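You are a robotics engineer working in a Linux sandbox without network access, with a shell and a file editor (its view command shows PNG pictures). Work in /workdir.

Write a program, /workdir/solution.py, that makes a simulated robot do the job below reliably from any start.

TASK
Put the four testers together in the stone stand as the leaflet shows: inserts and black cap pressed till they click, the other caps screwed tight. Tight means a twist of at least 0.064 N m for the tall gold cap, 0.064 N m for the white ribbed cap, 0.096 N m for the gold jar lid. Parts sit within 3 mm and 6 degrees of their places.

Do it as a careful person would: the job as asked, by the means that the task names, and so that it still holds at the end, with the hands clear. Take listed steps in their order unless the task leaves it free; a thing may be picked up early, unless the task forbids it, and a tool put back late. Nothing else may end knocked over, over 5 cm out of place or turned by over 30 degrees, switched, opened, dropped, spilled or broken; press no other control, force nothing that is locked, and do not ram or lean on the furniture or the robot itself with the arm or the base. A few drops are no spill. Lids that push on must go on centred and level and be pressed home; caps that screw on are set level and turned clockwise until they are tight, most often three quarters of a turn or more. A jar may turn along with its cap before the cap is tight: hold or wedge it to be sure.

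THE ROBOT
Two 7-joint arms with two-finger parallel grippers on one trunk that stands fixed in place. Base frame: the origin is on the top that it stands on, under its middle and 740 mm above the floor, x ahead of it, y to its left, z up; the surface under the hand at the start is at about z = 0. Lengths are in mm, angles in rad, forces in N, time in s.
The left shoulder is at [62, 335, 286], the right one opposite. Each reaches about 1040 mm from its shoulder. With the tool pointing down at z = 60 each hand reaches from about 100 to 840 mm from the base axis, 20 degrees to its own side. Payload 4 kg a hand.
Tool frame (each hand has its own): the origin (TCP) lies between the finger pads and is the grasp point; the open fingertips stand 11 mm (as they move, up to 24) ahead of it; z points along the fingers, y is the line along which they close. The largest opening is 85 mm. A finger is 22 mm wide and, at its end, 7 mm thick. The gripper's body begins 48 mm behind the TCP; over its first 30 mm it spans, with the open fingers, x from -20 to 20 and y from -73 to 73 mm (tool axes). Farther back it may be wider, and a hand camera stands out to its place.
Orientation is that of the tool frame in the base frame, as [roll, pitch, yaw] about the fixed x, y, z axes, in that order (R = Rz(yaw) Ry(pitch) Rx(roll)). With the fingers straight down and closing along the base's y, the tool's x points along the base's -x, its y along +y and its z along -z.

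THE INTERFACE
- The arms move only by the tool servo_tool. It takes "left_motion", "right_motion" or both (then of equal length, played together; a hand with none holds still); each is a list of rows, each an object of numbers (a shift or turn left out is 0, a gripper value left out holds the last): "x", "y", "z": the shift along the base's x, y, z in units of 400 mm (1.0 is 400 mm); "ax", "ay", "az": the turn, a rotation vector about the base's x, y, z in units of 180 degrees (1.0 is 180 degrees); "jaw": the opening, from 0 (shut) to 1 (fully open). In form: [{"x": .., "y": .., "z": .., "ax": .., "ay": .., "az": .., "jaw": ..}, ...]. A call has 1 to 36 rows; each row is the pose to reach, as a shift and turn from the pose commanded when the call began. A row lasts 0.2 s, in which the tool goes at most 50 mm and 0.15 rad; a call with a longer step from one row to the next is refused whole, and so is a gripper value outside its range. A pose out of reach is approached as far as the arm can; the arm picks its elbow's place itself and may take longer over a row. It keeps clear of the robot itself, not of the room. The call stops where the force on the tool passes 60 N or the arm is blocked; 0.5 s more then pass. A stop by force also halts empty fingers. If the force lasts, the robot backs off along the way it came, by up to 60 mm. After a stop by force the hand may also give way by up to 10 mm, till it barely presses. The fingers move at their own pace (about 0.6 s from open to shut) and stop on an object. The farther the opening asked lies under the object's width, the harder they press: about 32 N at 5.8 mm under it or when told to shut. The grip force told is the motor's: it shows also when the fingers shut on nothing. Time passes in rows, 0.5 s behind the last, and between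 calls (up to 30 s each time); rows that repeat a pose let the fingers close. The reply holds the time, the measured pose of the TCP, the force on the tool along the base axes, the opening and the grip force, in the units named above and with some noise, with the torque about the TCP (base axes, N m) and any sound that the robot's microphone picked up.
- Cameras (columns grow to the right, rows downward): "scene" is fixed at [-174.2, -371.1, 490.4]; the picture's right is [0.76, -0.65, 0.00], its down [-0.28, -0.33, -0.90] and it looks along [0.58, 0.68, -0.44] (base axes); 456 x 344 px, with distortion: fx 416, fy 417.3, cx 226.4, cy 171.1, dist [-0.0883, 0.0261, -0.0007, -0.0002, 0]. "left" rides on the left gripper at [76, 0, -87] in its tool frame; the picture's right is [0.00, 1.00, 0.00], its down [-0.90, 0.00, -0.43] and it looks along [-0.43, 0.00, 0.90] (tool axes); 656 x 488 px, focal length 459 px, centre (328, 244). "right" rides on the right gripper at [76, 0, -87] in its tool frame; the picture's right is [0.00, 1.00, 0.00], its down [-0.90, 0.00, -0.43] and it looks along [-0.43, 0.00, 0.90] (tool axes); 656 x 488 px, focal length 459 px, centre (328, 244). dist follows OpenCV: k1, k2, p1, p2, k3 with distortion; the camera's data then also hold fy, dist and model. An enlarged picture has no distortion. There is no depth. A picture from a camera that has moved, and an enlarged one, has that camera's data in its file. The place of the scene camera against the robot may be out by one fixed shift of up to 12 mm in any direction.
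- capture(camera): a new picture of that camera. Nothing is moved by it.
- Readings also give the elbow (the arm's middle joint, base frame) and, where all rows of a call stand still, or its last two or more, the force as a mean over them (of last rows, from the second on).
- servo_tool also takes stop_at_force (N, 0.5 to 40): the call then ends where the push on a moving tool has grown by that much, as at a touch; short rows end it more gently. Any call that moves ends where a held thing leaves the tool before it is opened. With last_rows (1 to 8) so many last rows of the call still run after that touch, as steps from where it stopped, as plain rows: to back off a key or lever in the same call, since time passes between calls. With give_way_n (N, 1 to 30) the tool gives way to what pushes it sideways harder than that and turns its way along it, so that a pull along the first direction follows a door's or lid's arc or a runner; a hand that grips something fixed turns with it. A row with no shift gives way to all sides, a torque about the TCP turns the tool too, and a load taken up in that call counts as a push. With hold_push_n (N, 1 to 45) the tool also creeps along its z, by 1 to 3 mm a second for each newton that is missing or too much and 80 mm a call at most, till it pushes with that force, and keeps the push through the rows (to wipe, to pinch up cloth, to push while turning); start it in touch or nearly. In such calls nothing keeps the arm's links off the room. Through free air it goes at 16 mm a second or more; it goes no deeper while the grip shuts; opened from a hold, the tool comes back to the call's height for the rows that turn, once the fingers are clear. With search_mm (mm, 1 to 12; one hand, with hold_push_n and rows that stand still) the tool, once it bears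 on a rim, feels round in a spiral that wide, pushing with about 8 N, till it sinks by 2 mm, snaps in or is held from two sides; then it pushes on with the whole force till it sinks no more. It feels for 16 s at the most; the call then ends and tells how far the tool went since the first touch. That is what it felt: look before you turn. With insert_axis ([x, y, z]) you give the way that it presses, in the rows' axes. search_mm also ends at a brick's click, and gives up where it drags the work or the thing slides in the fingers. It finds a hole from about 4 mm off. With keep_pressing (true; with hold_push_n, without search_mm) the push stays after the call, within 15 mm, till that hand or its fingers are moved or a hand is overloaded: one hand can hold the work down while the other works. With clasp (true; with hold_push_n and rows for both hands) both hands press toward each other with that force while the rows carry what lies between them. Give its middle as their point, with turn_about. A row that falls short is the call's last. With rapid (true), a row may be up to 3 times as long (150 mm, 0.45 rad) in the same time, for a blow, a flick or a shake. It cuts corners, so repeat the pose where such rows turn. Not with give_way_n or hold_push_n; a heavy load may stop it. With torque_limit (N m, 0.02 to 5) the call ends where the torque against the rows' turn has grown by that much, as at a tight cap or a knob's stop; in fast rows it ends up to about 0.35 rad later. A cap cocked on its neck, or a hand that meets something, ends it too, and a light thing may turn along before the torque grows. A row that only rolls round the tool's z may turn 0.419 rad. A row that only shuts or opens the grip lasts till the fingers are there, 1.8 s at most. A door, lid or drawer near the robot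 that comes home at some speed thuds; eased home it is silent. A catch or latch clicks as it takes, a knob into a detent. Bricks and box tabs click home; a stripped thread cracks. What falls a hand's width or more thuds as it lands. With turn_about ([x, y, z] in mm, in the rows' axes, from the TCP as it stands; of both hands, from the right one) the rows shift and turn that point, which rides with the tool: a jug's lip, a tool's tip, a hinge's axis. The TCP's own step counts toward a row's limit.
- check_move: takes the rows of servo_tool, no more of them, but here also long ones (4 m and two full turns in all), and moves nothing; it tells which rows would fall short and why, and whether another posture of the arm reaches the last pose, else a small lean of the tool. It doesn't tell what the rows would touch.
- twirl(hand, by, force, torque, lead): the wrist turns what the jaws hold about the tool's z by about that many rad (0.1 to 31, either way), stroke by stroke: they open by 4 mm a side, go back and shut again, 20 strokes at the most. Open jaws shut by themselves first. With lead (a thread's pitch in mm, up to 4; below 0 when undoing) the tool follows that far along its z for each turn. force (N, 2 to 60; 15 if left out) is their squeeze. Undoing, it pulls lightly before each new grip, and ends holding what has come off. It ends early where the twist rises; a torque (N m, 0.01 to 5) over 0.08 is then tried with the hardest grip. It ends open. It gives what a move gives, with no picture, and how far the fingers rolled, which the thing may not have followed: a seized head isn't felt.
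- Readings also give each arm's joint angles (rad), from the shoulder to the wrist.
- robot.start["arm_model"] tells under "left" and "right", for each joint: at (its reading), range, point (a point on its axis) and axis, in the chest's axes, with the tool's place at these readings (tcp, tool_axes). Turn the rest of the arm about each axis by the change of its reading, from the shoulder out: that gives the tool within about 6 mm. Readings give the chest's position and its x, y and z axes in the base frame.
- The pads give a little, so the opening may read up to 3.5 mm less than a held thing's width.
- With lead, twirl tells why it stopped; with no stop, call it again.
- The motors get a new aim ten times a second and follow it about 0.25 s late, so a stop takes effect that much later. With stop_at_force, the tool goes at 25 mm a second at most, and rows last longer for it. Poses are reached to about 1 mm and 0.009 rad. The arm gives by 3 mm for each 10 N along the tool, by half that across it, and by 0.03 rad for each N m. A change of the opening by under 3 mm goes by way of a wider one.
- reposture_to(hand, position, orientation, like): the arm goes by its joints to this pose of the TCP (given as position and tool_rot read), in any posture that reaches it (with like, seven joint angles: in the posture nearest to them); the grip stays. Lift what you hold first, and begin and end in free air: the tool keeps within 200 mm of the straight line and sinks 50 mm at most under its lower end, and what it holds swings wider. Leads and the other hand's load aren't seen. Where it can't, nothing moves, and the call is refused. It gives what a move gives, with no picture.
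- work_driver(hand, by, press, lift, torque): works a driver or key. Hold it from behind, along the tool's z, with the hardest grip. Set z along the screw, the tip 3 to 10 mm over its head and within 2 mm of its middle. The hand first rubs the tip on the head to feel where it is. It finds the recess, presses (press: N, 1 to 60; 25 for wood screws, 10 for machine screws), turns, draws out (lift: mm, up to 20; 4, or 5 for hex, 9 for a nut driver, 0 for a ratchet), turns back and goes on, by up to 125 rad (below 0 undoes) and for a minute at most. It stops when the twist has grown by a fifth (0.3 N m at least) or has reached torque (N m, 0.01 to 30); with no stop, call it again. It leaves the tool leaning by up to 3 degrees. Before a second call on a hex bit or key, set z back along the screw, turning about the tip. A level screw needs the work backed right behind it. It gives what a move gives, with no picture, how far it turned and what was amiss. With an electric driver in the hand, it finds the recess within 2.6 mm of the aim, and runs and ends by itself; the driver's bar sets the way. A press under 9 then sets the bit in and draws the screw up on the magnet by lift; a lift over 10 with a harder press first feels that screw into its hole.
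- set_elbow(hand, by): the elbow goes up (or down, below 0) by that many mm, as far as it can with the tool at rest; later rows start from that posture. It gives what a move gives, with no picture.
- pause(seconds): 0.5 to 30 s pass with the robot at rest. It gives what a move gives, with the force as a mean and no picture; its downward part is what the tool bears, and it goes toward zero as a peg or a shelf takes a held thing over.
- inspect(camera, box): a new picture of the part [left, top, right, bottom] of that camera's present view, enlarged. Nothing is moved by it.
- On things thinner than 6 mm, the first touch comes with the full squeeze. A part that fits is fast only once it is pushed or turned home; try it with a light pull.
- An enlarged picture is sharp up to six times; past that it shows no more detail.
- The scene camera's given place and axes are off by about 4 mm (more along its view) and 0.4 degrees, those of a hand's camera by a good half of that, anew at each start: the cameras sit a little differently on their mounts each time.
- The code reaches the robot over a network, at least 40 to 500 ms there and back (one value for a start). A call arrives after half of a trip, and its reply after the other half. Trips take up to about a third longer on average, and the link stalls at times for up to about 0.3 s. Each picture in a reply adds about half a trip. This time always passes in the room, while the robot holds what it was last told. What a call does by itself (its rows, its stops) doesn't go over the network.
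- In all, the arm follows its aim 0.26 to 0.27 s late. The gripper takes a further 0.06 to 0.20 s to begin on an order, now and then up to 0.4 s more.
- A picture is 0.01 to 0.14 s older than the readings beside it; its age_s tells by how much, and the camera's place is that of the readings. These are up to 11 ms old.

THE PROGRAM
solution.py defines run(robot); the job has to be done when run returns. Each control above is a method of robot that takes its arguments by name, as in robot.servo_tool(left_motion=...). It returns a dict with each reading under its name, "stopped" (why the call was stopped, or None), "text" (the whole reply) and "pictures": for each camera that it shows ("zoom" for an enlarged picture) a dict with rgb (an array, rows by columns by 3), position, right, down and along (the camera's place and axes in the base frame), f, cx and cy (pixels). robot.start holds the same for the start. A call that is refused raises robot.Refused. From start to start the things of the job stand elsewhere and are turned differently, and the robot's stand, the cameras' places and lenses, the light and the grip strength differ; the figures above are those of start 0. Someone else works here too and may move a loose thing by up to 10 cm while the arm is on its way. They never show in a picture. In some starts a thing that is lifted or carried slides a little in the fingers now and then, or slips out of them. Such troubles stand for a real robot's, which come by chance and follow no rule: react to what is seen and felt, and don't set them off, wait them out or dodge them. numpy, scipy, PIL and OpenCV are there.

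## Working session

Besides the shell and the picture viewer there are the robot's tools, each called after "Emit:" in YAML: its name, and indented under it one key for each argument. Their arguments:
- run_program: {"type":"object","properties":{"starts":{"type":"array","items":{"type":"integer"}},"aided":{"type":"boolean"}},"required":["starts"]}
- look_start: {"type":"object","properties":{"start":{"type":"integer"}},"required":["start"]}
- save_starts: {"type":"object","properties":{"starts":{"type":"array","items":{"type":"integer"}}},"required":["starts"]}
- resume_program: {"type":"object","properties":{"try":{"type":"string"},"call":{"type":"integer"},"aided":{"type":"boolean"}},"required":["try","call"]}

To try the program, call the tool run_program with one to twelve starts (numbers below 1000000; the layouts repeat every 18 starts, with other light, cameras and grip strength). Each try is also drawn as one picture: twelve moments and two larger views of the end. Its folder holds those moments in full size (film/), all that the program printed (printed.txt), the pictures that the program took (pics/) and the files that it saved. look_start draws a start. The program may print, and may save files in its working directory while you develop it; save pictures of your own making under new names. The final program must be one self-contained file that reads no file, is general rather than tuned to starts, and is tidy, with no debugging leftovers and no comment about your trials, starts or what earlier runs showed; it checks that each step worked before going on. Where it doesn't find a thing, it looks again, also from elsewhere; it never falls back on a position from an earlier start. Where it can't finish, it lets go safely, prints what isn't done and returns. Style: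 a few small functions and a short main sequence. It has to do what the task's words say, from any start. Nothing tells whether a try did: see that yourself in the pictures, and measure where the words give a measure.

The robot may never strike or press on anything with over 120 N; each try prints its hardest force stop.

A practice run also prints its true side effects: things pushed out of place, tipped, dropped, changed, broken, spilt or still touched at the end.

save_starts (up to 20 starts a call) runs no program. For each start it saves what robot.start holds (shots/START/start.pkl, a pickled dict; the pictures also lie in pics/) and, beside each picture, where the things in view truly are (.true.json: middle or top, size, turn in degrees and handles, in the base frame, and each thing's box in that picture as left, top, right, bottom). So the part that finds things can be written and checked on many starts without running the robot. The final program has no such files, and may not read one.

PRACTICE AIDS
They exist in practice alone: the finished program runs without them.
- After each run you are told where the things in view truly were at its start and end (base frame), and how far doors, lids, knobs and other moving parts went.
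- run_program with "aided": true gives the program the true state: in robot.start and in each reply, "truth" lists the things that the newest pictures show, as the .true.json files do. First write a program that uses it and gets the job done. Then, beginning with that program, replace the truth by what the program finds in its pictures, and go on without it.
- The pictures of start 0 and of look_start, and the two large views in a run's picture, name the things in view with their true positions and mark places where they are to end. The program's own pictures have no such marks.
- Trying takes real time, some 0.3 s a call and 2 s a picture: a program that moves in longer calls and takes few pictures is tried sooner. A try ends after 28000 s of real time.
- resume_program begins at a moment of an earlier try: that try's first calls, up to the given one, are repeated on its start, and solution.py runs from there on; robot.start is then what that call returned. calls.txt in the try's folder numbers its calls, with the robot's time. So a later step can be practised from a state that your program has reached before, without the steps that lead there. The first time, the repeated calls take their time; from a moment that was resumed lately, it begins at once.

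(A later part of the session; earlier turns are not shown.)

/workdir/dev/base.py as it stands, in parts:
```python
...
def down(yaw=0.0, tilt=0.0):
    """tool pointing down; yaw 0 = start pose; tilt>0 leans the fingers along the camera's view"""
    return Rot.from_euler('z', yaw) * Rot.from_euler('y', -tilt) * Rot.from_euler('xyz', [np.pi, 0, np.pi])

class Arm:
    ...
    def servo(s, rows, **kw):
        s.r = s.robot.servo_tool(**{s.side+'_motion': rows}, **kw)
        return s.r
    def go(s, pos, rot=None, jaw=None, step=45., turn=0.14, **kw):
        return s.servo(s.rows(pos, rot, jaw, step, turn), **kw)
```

View /workdir/tmp/leaf.png

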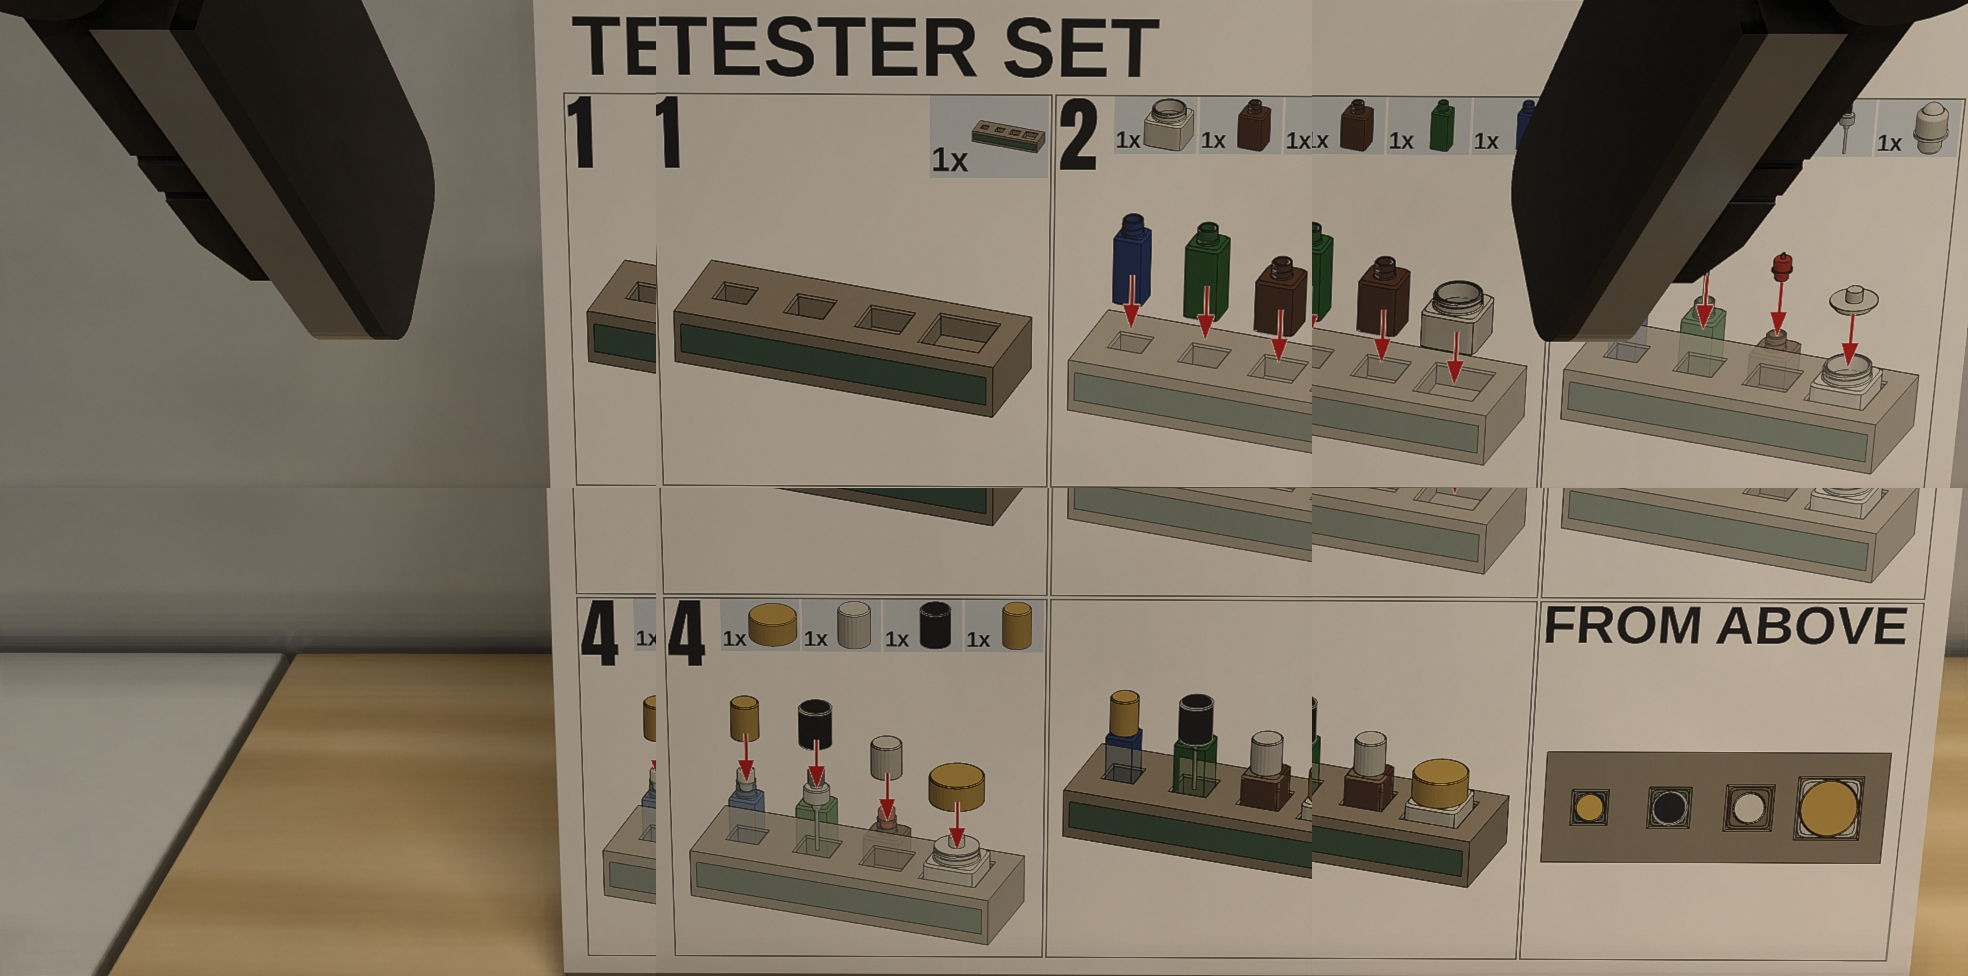

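View /workdir/runs/003_start0/pics/015_left.png

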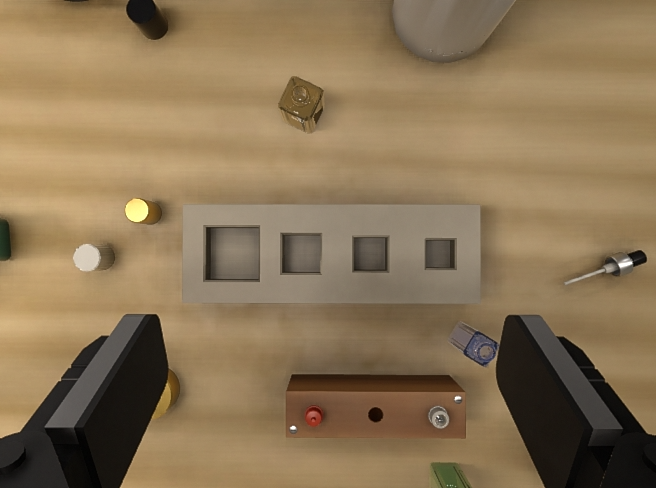

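View /workdir/runs/003_start0/film.png

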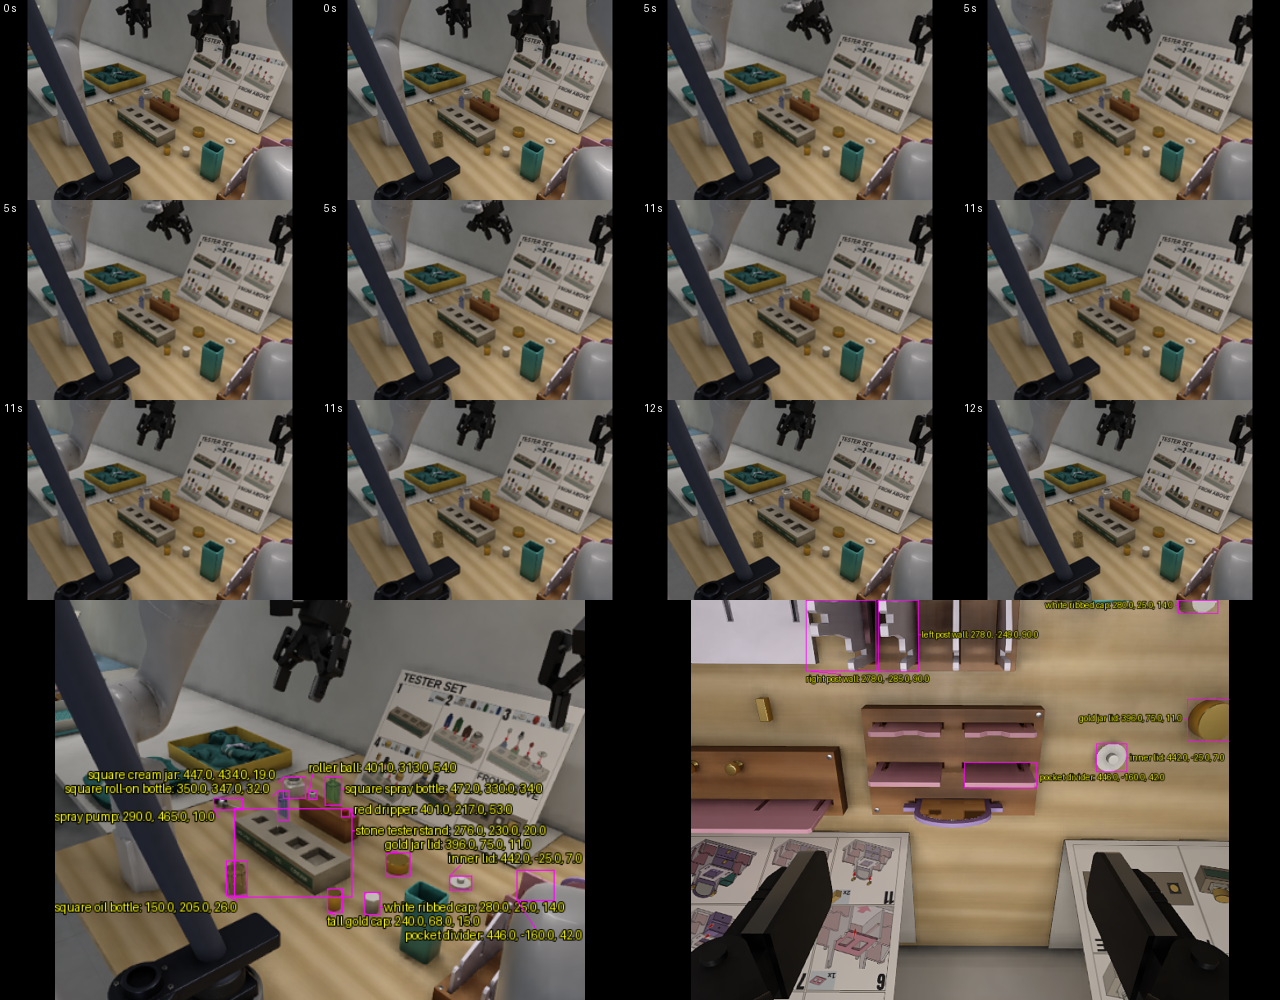

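```bash
cd /workdir; cat >> dev/base.py <<'E'

def project(pic, P):
    d=np.asarray(P,float)-pic['position']
    z=d@pic['along']
    return np.stack([pic['cx']+pic['f']*(d@pic['right'])/z, pic['cy']+pic['f']*(d@pic['down'])/z],-1)
CAM=np.array([76.,0,-87]); ALONG=np.array([-0.43,0,0.903])
def view_pose(target, dist, yaw, tilt):
    R=down(yaw,tilt)
    cam=np.array(target,float)-R.apply(ALONG)*dist
    return cam-R.apply(CAM), R
def zoom(robot, arm, target, half):
    pic=robot.capture(camera=arm.side)['pictures'][arm.side] if False else None
    R=arm.rot; pos=arm.pos+R.apply(CAM)
    pic=dict(position=pos,right=R.apply([0,1,0]),down=R.apply([-0.903,0,-0.43]),along=R.apply(ALONG),f=458.9,cx=328,cy=244)
    u,v=project(pic,target); h=half*458.9/((np.array(target)-pos)@pic['along'])
    h=max(h,41); w=h*656/488
    r=robot.inspect(camera=arm.side,box=[int(u-w),int(v-h),int(u+w),int(v+h)])
    return r['pictures']['zoom'], r.get('truth')
E
cat dev/base.py > solution.py; cat >> solution.py <<'E'

def run(robot):
    L=Arm(robot,'left'); R=Arm(robot,'right')
    r=R.go([375,-250,330])
    out={}
    things=dict(rollon=[350,347,32],spray=[472,330,34],jar=[447,434,19],ball=[401,313,54],drip=[401,217,53],pump=[290,465,10],oil=[150,205,26],gold=[240,68,15],white=[280,25,14],inner=[442,-25,7],lid=[396,75,11],black=[72,71,16],stand=[276,230,40])
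    for n,p in things.items():
        yaw=0; 
        for tilt in (0.55,-0.2):
            if n in('oil','black','gold','white'): yaw=-1.2 if tilt>0 else 0
            if n=='black': yaw=-2.0
            if n=='oil': yaw=-3.0 if tilt>0 else 0
            if n=='pump': yaw=1.5 if tilt>0 else 0
            pos,rot=view_pose(p,330,yaw,tilt)
            rows=L.rows(pos,rot)
            if len(rows)>35: 
                L.servo(rows[:30]); rows=L.rows(pos,rot)
            r=L.servo(rows+rows[-1:])
            print(n,tilt,pos.round(),L.pos,r['stopped'])
            try: out[n,tilt]=zoom(robot,L,p,45 if n in('rollon','spray','pump') else 100 if n=='stand' else 30)
            except robot.Refused as e: print(e)
    pickle.dump(out,open('close.pkl','wb'))
E
```

```text
(no output)
```

Emit:
run_program:
  starts: [0]
  aided: true

```text
start 0: the program ran to its end; ended at 81 s after 53 calls; force stops 0; side effects: none; picture: runs/004_start0/film.png
truly, at the start (base frame, mm): square roll-on bottle middle [350.0, 347.0, 32.0], turned 149.0 degrees; square spray bottle middle [472.0, 330.0, 34.0], turned -90.0 degrees; square oil bottle middle [150.0, 205.0, 26.0], turned 65.0 degrees; square cream jar middle [447.0, 434.0, 19.0], turned 72.0 degrees; roller ball middle [401.0, 313.0, 54.0], turned -90.0 degrees; tall gold cap middle [240.0, 68.0, 15.0], turned 91.0 degrees; spray pump middle [290.0, 465.0, 10.0], turned -160.0 degrees; red dripper middle [401.0, 217.0, 53.0], turned -90.0 degrees; white ribbed cap middle [280.0, 25.0, 14.0], turned 61.0 degrees; inner lid middle [442.0, -25.0, 7.0], turned 132.0 degrees; gold jar lid middle [396.0, 75.0, 11.0], turned 23.0 degrees; brush cup middle [266.0, -80.0, 50.0], turned -85.0 degrees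; pocket divider middle [446.0, -160.0, 42.0], turned 90.0 degrees; pocket front middle [401.0, -160.0, 32.0], turned 90.0 degrees; sloping side wall middle [278.0, -162.0, 52.0], turned -90.0 degrees; teal t-shirt middle [445.0, 704.0, 18.0]
truly, at the end (base frame, mm): square roll-on bottle middle [350.0, 347.0, 32.0], turned 149.0 degrees; square spray bottle middle [472.0, 330.0, 34.0], turned -90.0 degrees; square oil bottle middle [150.0, 205.0, 26.0], turned 65.0 degrees; square cream jar middle [447.0, 434.0, 19.0], turned 72.0 degrees; roller ball middle [401.0, 313.0, 54.0], turned -90.0 degrees; tall gold cap middle [240.0, 68.0, 15.0], turned 91.0 degrees; spray pump middle [290.0, 465.0, 10.0], turned -160.0 degrees; red dripper middle [401.0, 217.0, 53.0], turned -90.0 degrees; white ribbed cap middle [280.0, 25.0, 14.0], turned 61.0 degrees; inner lid middle [442.0, -25.0, 7.0], turned 132.0 degrees; gold jar lid middle [396.0, 75.0, 11.0], turned 23.0 degrees; stone tester stand middle [276.0, 230.0, 20.0], turned -90.0 degrees; left post wall middle [278.0, -249.0, 90.0], turned -90.0 degrees; right post wall middle [278.0, -285.0, 90.0], turned -90.0 degrees; pocket divider middle [446.0, -256.0, 42.0], turned -90.0 degrees; pocket front middle [401.0, -256.0, 32.0], turned -90.0 degrees
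rollon 0.55 [184. 347. 177.] [268.  388.4 214.9] None
rollon -0.2 [327. 347. 252.] [326.3 346.7 250.9] None
spray 0.55 [306. 330. 179.] [311.5 333.2 198. ] None
spray -0.2 [449. 330. 254.] [402.4 333.2 233. ] None
jar 0.55 [281. 434. 164.] [316.7 406.  186.2] None
jar -0.2 [424. 434. 239.] [424.  433.  239.2] None
ball 0.55 [235. 313. 199.] [285.1 344.7 209.9] None
ball -0.2 [378. 313. 274.] [345.1 325.8 249.9] None
drip 0.55 [235. 217. 198.] [268.2 252.  215.2] None
drip -0.2 [378. 217. 273.] [379.9 216.5 272.3] None
pump 0.55 [278. 299. 155.] [285.  292.2 164.8] None
pump -0.2 [267. 465. 230.] [268.3 466.1 230.9] None
oil 0.55 [315. 228. 171.] [314.7 227.8 169.2] None
oil -0.2 [127. 205. 246.] [127.6 205.8 247. ] None
gold 0.55 [180. 223. 160.] [143.7 210.7 218.1] None
gold -0.2 [217.  68. 235.] [216.9  67.9 235.1] None
white 0.55 [220. 180. 159.] [220.8 147.8 183. ] None
white -0.2 [257.  25. 234.] [256.6  25.  234. ] None
inner 0.55 [276. -25. 152.] [259.8  16.7 220.3] None
inner -0.2 [419. -25. 227.] [418.2 -22.8 224.6] None
lid 0.55 [230.  75. 156.] [329.9  19.4 194.4] None
lid -0.2 [373.  75. 231.] [374.   77.2 231.8] None
black 0.55 [141. 222. 161.] [183.4 195.2 173.8] None
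black -0.2 [ 81.  92. 236.] [ 82.5  92.1 237.1] None
stand 0.55 [110. 230. 185.] [102.7 196.3 197.8] None
stand -0.2 [253. 230. 260.] [254.  229.2 259.7] None
```

```bash
cd /workdir; cat > dev/mont.py <<'E'
import sys,glob
from PIL import Image, ImageDraw
def mont(files,out,cols=3,size=(656,488),rot=False):
    rows=(len(files)+cols-1)//cols
    W=Image.new('RGB',(size[0]*cols,size[1]*rows))
    for i,f in enumerate(files):
        im=Image.open(f).convert('RGB').resize(size)
        if rot: im=im.rotate(180)
        ImageDraw.Draw(im).text((4,4),f.split('/')[-1],fill=(255,255,0))
        W.paste(im,(size[0]*(i%cols),size[1]*(i//cols)))
    W.save(out)
if __name__=='__main__':
    cols=int(sys.argv[2]); w=int(sys.argv[3])
    mont(sys.argv[4:],sys.argv[1],cols,(w,int(w*488/656)))
E
python3 - <<'E'
import sys,glob; sys.path.insert(0,'dev')
from mont import mont
f=sorted(glob.glob('runs/004_start0/pics/*zoom.png')); print(len(f))
mont(f[:12],'tmp/a.png',4,(492,366),True); mont(f[12:],'tmp/b.png',4,(492,366),True)
E
ls runs/004_start0
```

```text
26
calls.txt
close.pkl
film
film.png
pics
printed.txt
solution.py
```

View /workdir/tmp/a.png

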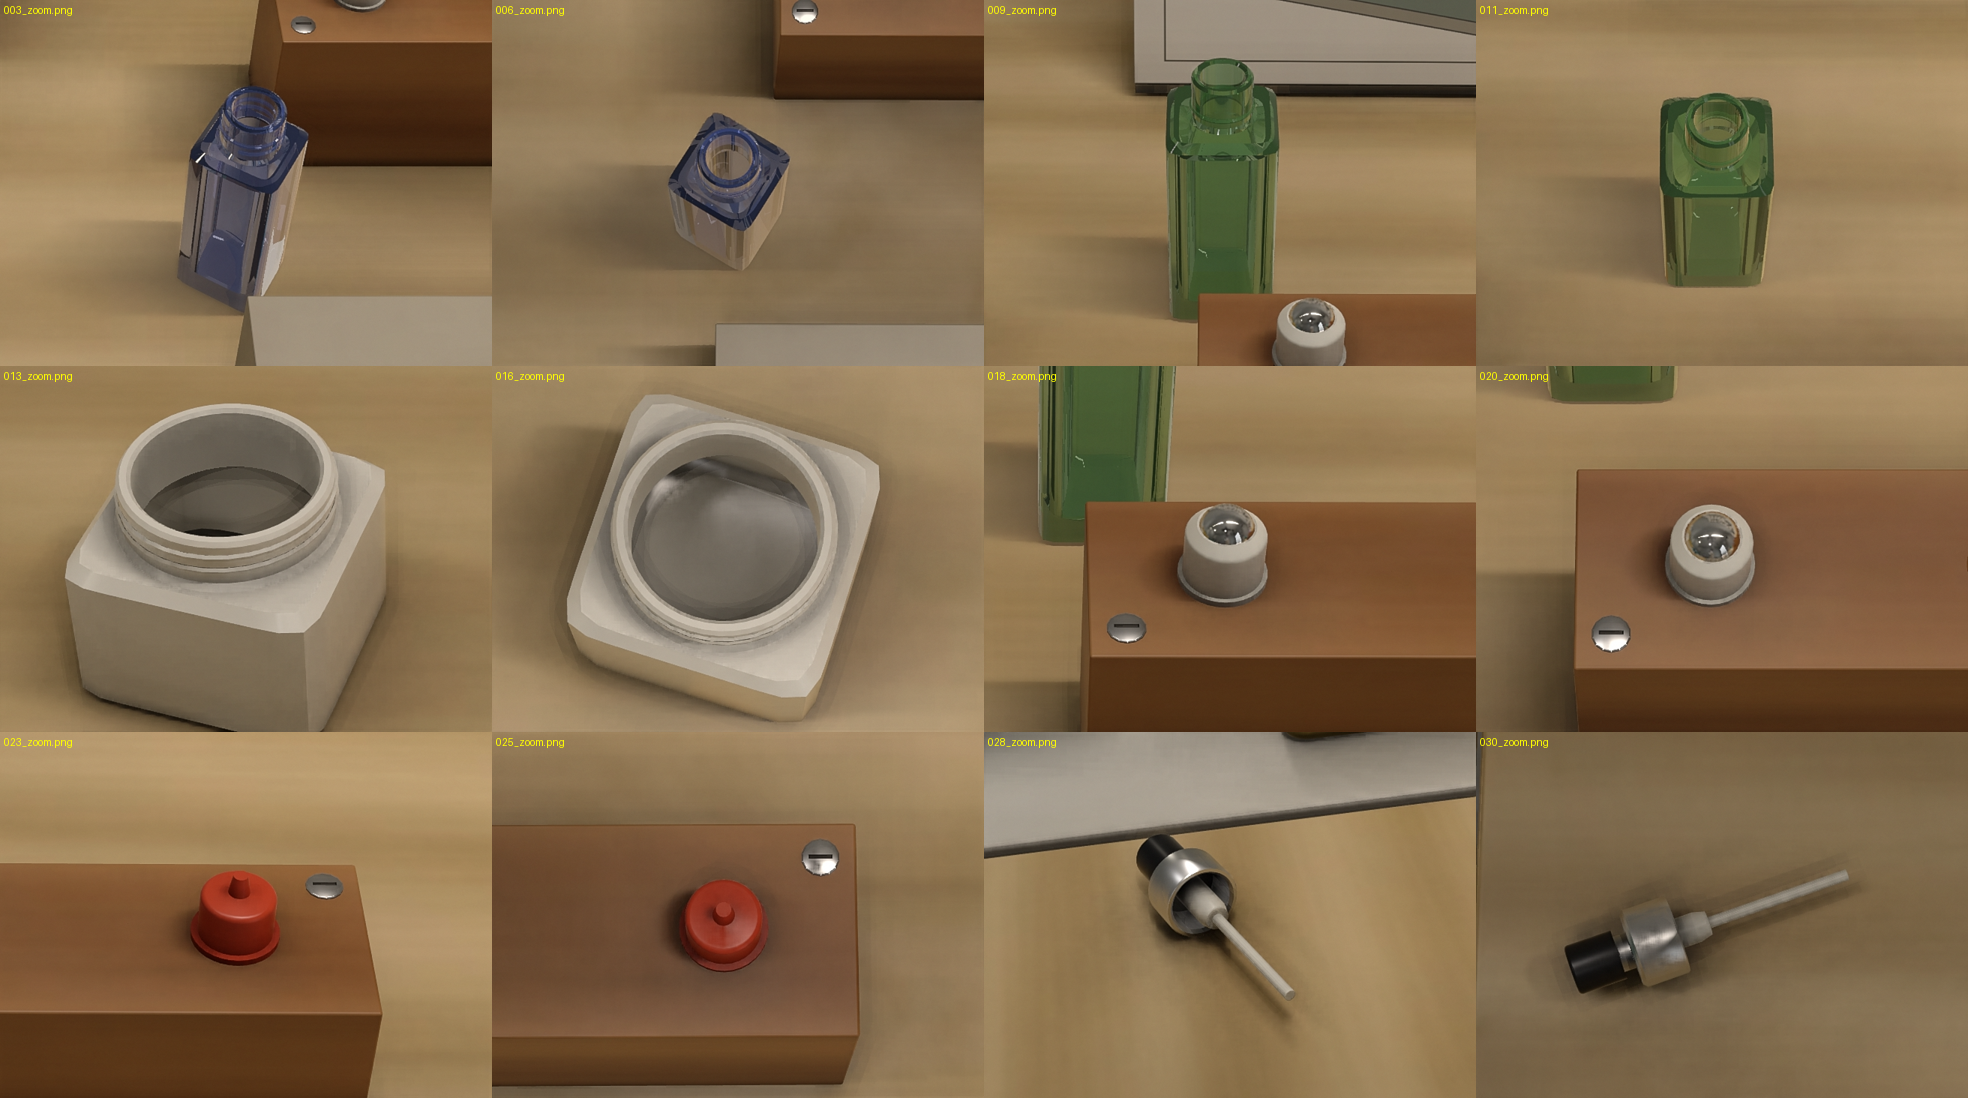

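View /workdir/tmp/b.png

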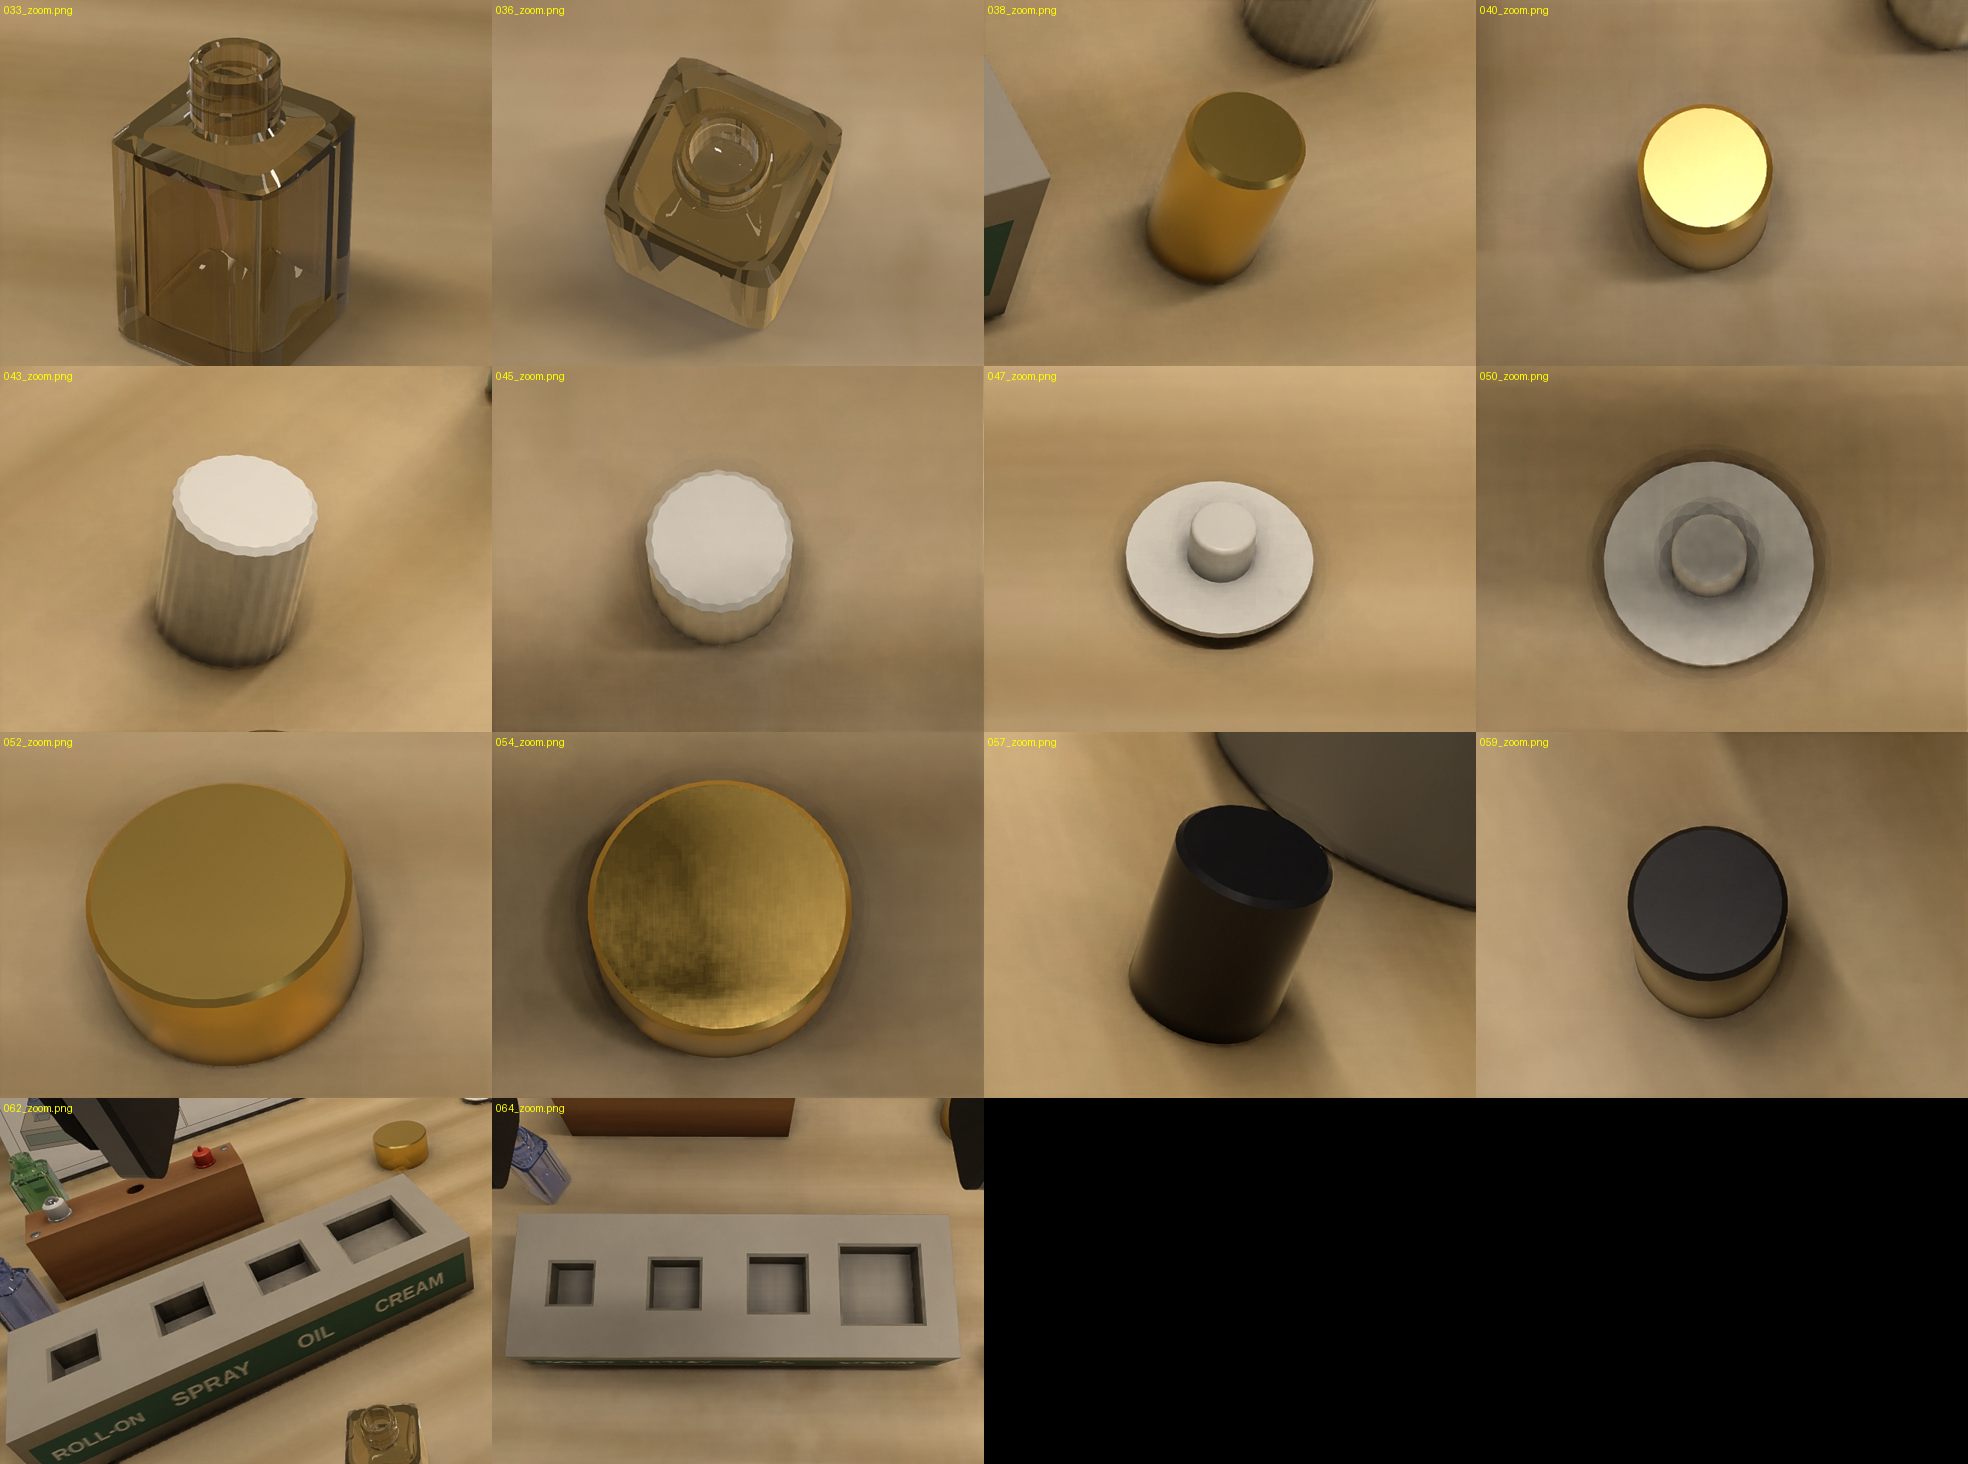

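```bash
cd /workdir; cat > dev/kin0.py <<'E'
import numpy as np, pickle
from scipy.spatial.transform import Rotation as Rot
np.set_printoptions(precision=3,suppress=True,linewidth=160)
def fk(m,q):
    R=np.eye(3); t=np.zeros(3); pts=[];ax=[]
    for p,a,q0,qi in zip(np.array(m['point']),np.array(m['axis']),m['at'],q):
        pts.append(R@p+t); ax.append(R@a)
        Q=Rot.from_rotvec(a/np.linalg.norm(a)*(qi-q0)).as_matrix()
        t=t+R@(p-Q@p); R=R@Q
    return np.array(pts),np.array(ax),R@np.array(m['tcp'])+t,R@np.array(m['tool_axes']).T
for s in (0,5):
  d=pickle.load(open(f'shots/{s}/start.pkl','rb'))
  for side in ('left','right'):
    P,A,t,R=fk(d['arm_model'][side],np.zeros(7))
    print(side);print(np.c_[P,A]);print(t);print(R)
E
python3 dev/kin0.py; python3 -c "
import pickle
d=pickle.load(open('runs/004_start0/close.pkl','rb'))
for k,(p,t) in d.items(): print(k,[(x['name'],x.get('centre'),x.get('size'),x.get('yaw'),x.get('tilt')) for x in t][:2], [x for x in t if 'stand' in x['name']][:1] if k[0]=='stand' else '')
"
```

```text
left
[[  60.     330.    -128.3      0.       0.      -1.   ]
 [  59.972  335.385    0.      -0.       1.       0.   ]
 [  59.955  341.691  210.418   -0.      -0.       1.   ]
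 [  60.058  335.335  420.835    0.       1.       0.   ]
 [  60.052  328.946  629.208   -0.      -0.       1.   ]
 [  60.09   328.786  735.193    0.       1.      -0.   ]
 [  60.043  328.607  902.593   -0.       0.       1.   ]]
[  59.966  328.642 1044.693]
[[-1. -0. -0.]
 [ 0. -1.  0.]
 [-0.  0.  1.]]
right
[[  60.    -330.    -128.3      0.       0.       1.   ]
 [  59.994 -335.315    0.       0.       1.       0.   ]
 [  60.026 -341.683  210.382   -0.      -0.      -1.   ]
 [  60.023 -335.361  420.831    0.       1.      -0.   ]
 [  60.09  -328.982  629.194   -0.      -0.      -1.   ]
 [  60.059 -328.836  735.143    0.       1.      -0.   ]
 [  60.006 -328.622  902.643   -0.      -0.      -1.   ]]
[  60.001 -328.602 1044.643]
[[-1. -0.  0.]
 [ 0. -1.  0.]
 [ 0.  0.  1.]]
left
[[  60.     330.    -128.3      0.       0.      -1.   ]
 [  60.004  335.326    0.      -0.       1.       0.   ]
 [  59.969  341.729  210.424    0.      -0.       1.   ]
 [  60.001  335.384  420.785   -0.       1.      -0.   ]
 [  60.022  328.929  629.16    -0.      -0.       1.   ]
 [  59.978  328.776  735.187   -0.       1.       0.   ]
 [  59.995  328.628  902.587   -0.      -0.       1.   ]]
[  59.987  328.622 1044.687]
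[[-1. -0. -0.]
 [ 0. -1. -0.]
 [-0. -0.  1.]]
right
[[  60.    -330.    -128.3      0.       0.       1.   ]
 [  60.035 -335.404    0.       0.       1.       0.   ]
 [  60.026 -341.789  210.43    -0.       0.      -1.   ]
 [  60.035 -335.408  420.734    0.       1.       0.   ]
 [  59.985 -329.008  629.185   -0.       0.      -1.   ]
 [  59.974 -328.862  735.054    0.       1.       0.   ]
 [  59.942 -328.679  902.554   -0.       0.      -1.   ]]
[  59.96  -328.654 1044.554]
[[-1. -0.  0.]
 [ 0. -1. -0.]
 [ 0. -0.  1.]]
('rollon', 0.55) [('square roll-on bottle', [350.0, 347.0, 32.0], [22.0, 22.0, 63.0], 149.0, 0), ('square spray bottle', [472.0, 330.0, 34.0], [26.0, 26.0, 67.0], -90.0, 0)] 
('rollon', -0.2) [('square roll-on bottle', [350.0, 347.0, 32.0], [22.0, 22.0, 63.0], 149.0, 0), ('square spray bottle', [472.0, 330.0, 34.0], [26.0, 26.0, 67.0], -90.0, 0)] 
('spray', 0.55) [('square roll-on bottle', [350.0, 347.0, 32.0], [22.0, 22.0, 63.0], 149.0, 0), ('square spray bottle', [472.0, 330.0, 34.0], [26.0, 26.0, 67.0], -90.0, 0)] 
('spray', -0.2) [('square roll-on bottle', [350.0, 347.0, 32.0], [22.0, 22.0, 63.0], 149.0, 0), ('square spray bottle', [472.0, 330.0, 34.0], [26.0, 26.0, 67.0], -90.0, 0)] 
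('jar', 0.55) [('square roll-on bottle', [350.0, 347.0, 32.0], [22.0, 22.0, 63.0], 149.0, 0), ('square spray bottle', [472.0, 330.0, 34.0], [26.0, 26.0, 67.0], -90.0, 0)] 
('jar', -0.2) [('square roll-on bottle', [350.0, 347.0, 32.0], [22.0, 22.0, 63.0], 149.0, 0), ('square spray bottle', [472.0, 330.0, 34.0], [26.0, 26.0, 67.0], -90.0, 0)] 
('ball', 0.55) [('square roll-on bottle', [350.0, 347.0, 32.0], [22.0, 22.0, 63.0], 149.0, 0), ('square spray bottle', [472.0, 330.0, 34.0], [26.0, 26.0, 67.0], -90.0, 0)] 
('ball', -0.2) [('square roll-on bottle', [350.0, 347.0, 32.0], [22.0, 22.0, 63.0], 149.0, 0), ('square spray bottle', [472.0, 330.0, 34.0], [26.0, 26.0, 67.0], -90.0, 0)] 
('drip', 0.55) [('square roll-on bottle', [350.0, 347.0, 32.0], [22.0, 22.0, 63.0], 149.0, 0), ('square spray bottle', [472.0, 330.0, 34.0], [26.0, 26.0, 67.0], -90.0, 0)] 
('drip', -0.2) [('square roll-on bottle', [350.0, 347.0, 32.0], [22.0, 22.0, 63.0], 149.0, 0), ('square spray bottle', [472.0, 330.0, 34.0], [26.0, 26.0, 67.0], -90.0, 0)] 
('pump', 0.55) [('square roll-on bottle', [350.0, 347.0, 32.0], [22.0, 22.0, 63.0], 149.0, 0), ('square spray bottle', [472.0, 330.0, 34.0], [26.0, 26.0, 67.0], -90.0, 0)] 
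('pump', -0.2) [('square roll-on bottle', [350.0, 347.0, 32.0], [22.0, 22.0, 63.0], 149.0, 0), ('square spray bottle', [472.0, 330.0, 34.0], [26.0, 26.0, 67.0], -90.0, 0)] 
('oil', 0.55) [('square roll-on bottle', [350.0, 347.0, 32.0], [22.0, 22.0, 63.0], 149.0, 0), ('square spray bottle', [472.0, 330.0, 34.0], [26.0, 26.0, 67.0], -90.0, 0)] 
('oil', -0.2) [('square roll-on bottle', [350.0, 347.0, 32.0], [22.0, 22.0, 63.0], 149.0, 0), ('square spray bottle', [472.0, 330.0, 34.0], [26.0, 26.0, 67.0], -90.0, 0)] 
('gold', 0.55) [('square roll-on bottle', [350.0, 347.0, 32.0], [22.0, 22.0, 63.0], 149.0, 0), ('square spray bottle', [472.0, 330.0, 34.0], [26.0, 26.0, 67.0], -90.0, 0)] 
('gold', -0.2) [('square roll-on bottle', [350.0, 347.0, 32.0], [22.0, 22.0, 63.0], 149.0, 0), ('square spray bottle', [472.0, 330.0, 34.0], [26.0, 26.0, 67.0], -90.0, 0)] 
('white', 0.55) [('square roll-on bottle', [350.0, 347.0, 32.0], [22.0, 22.0, 63.0], 149.0, 0), ('square spray bottle', [472.0, 330.0, 34.0], [26.0, 26.0, 67.0], -90.0, 0)] 
('white', -0.2) [('square roll-on bottle', [350.0, 347.0, 32.0], [22.0, 22.0, 63.0], 149.0, 0), ('square spray bottle', [472.0, 330.0, 34.0], [26.0, 26.0, 67.0], -90.0, 0)] 
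('inner', 0.55) [('square roll-on bottle', [350.0, 347.0, 32.0], [22.0, 22.0, 63.0], 149.0, 0), ('square spray bottle', [472.0, 330.0, 34.0], [26.0, 26.0, 67.0], -90.0, 0)] 
('inner', -0.2) [('square roll-on bottle', [350.0, 347.0, 32.0], [22.0, 22.0, 63.0], 149.0, 0), ('square spray bottle', [472.0, 330.0, 34.0], [26.0, 26.0, 67.0], -90.0, 0)] 
('lid', 0.55) [('square roll-on bottle', [350.0, 347.0, 32.0], [22.0, 22.0, 63.0], 149.0, 0), ('square spray bottle', [472.0, 330.0, 34.0], [26.0, 26.0, 67.0], -90.0, 0)] 
('lid', -0.2) [('square roll-on bottle', [350.0, 347.0, 32.0], [22.0, 22.0, 63.0], 149.0, 0), ('square spray bottle', [472.0, 330.0, 34.0], [26.0, 26.0, 67.0], -90.0, 0)] 
('black', 0.55) [('square roll-on bottle', [350.0, 347.0, 32.0], [22.0, 22.0, 63.0], 149.0, 0), ('square spray bottle', [472.0, 330.0, 34.0], [26.0, 26.0, 67.0], -90.0, 0)] 
('black', -0.2) [('square roll-on bottle', [350.0, 347.0, 32.0], [22.0, 22.0, 63.0], 149.0, 0), ('square spray bottle', [472.0, 330.0, 34.0], [26.0, 26.0, 67.0], -90.0, 0)] 
('stand', 0.55) [('square roll-on bottle', [350.0, 347.0, 32.0], [22.0, 22.0, 63.0], 149.0, 0), ('square spray bottle', [472.0, 330.0, 34.0], [26.0, 26.0, 67.0], -90.0, 0)] [{'name': 'stone tester stand', 'centre': [276.0, 230.0, 20.0], 'size': [240.0, 80.0, 40.0], 'yaw': -90.0, 'tilt': 0, 'foot_top_z': [0.0, 40.0]}]
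('stand', -0.2) [('square roll-on bottle', [350.0, 347.0, 32.0], [22.0, 22.0, 63.0], 149.0, 0), ('square spray bottle', [472.0, 330.0, 34.0], [26.0, 26.0, 67.0], -90.0, 0)] [{'name': 'stone tester stand', 'centre': [276.0, 230.0, 20.0], 'size': [240.0, 80.0, 40.0], 'yaw': -90.0, 'tilt': 0, 'foot_top_z': [0.0, 40.0]}]
```

Emit:
save_starts:
  starts: [18,21,36,39]

```text
shots/18: start.pkl, pics/000_scene.true.json, pics/000_right.true.json, pics/000_left.true.json
shots/21: start.pkl, pics/000_scene.true.json, pics/000_right.true.json, pics/000_left.true.json
shots/36: start.pkl, pics/000_scene.true.json, pics/000_right.true.json, pics/000_left.true.json
shots/39: start.pkl, pics/000_scene.true.json, pics/000_right.true.json, pics/000_left.true.json
```

```bash
cd /workdir; python3 - <<'E'
import json,pickle
from PIL import Image
for s in (0,18,36,3,21,39):
    th={}
    for c in ('scene','left','right'):
        for t in json.load(open(f'shots/{s}/pics/000_{c}.true.json'))['things']:
            th[t['name']]=t
    print(s,[(n[:12],th[n]['centre'][:2],th[n].get('yaw')) for n in sorted(th) if 'square' in n or 'cap' in n or 'ball' in n])
W=Image.new('RGB',(656*3,488*2))
for i,s in enumerate((0,18,36,3,21,39)):
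    W.paste(Image.open(f'shots/{s}/pics/000_left.png'),(656*(i%3),488*(i//3)))
W.save('tmp/a.png')
E
```

```text
0 [('roller ball', [401.0, 313.0], -90.0), ('square cream', [447.0, 434.0], 72.0), ('square oil b', [150.0, 205.0], 65.0), ('square roll-', [350.0, 347.0], 149.0), ('square spray', [472.0, 330.0], -90.0), ('tall gold ca', [240.0, 68.0], 91.0), ('white ribbed', [280.0, 25.0], 61.0)]
18 [('black spray ', [72.0, 71.0], 176.0), ('roller ball', [401.0, 313.0], -90.0), ('square cream', [447.0, 434.0], 72.0), ('square oil b', [150.0, 205.0], 65.0), ('square roll-', [350.0, 347.0], 149.0), ('square spray', [472.0, 330.0], -90.0), ('tall gold ca', [240.0, 68.0], 91.0), ('white ribbed', [280.0, 26.0], 61.0)]
36 [('roller ball', [401.0, 313.0], -90.0), ('square cream', [447.0, 434.0], 72.0), ('square oil b', [150.0, 205.0], 65.0), ('square roll-', [350.0, 347.0], 149.0), ('square spray', [472.0, 330.0], -90.0), ('tall gold ca', [240.0, 68.0], 91.0), ('white ribbed', [280.0, 25.0], 61.0)]
3 [('black spray ', [428.0, 598.0], -3.0), ('roller ball', [351.0, 563.0], -90.0), ('square cream', [78.0, 656.0], -49.0), ('square oil b', [301.0, 454.0], -90.0), ('square roll-', [467.0, 434.0], -59.0), ('square spray', [391.0, 721.0], 150.0), ('tall gold ca', [43.0, 432.0], -58.0), ('white ribbed', [302.0, 577.0], -36.0)]
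21 [('black spray ', [428.0, 598.0], -3.0), ('roller ball', [351.0, 563.0], -90.0), ('square cream', [78.0, 656.0], -49.0), ('square oil b', [300.0, 454.0], -90.0), ('square roll-', [467.0, 434.0], -59.0), ('square spray', [391.0, 721.0], 150.0), ('tall gold ca', [43.0, 432.0], -58.0), ('white ribbed', [302.0, 577.0], -36.0)]
39 [('black spray ', [428.0, 598.0], -3.0), ('roller ball', [351.0, 563.0], -90.0), ('square cream', [78.0, 656.0], -49.0), ('square oil b', [301.0, 454.0], -90.0), ('square roll-', [467.0, 434.0], -59.0), ('square spray', [391.0, 721.0], 150.0), ('tall gold ca', [43.0, 432.0], -58.0), ('white ribbed', [302.0, 577.0], -36.0)]
```

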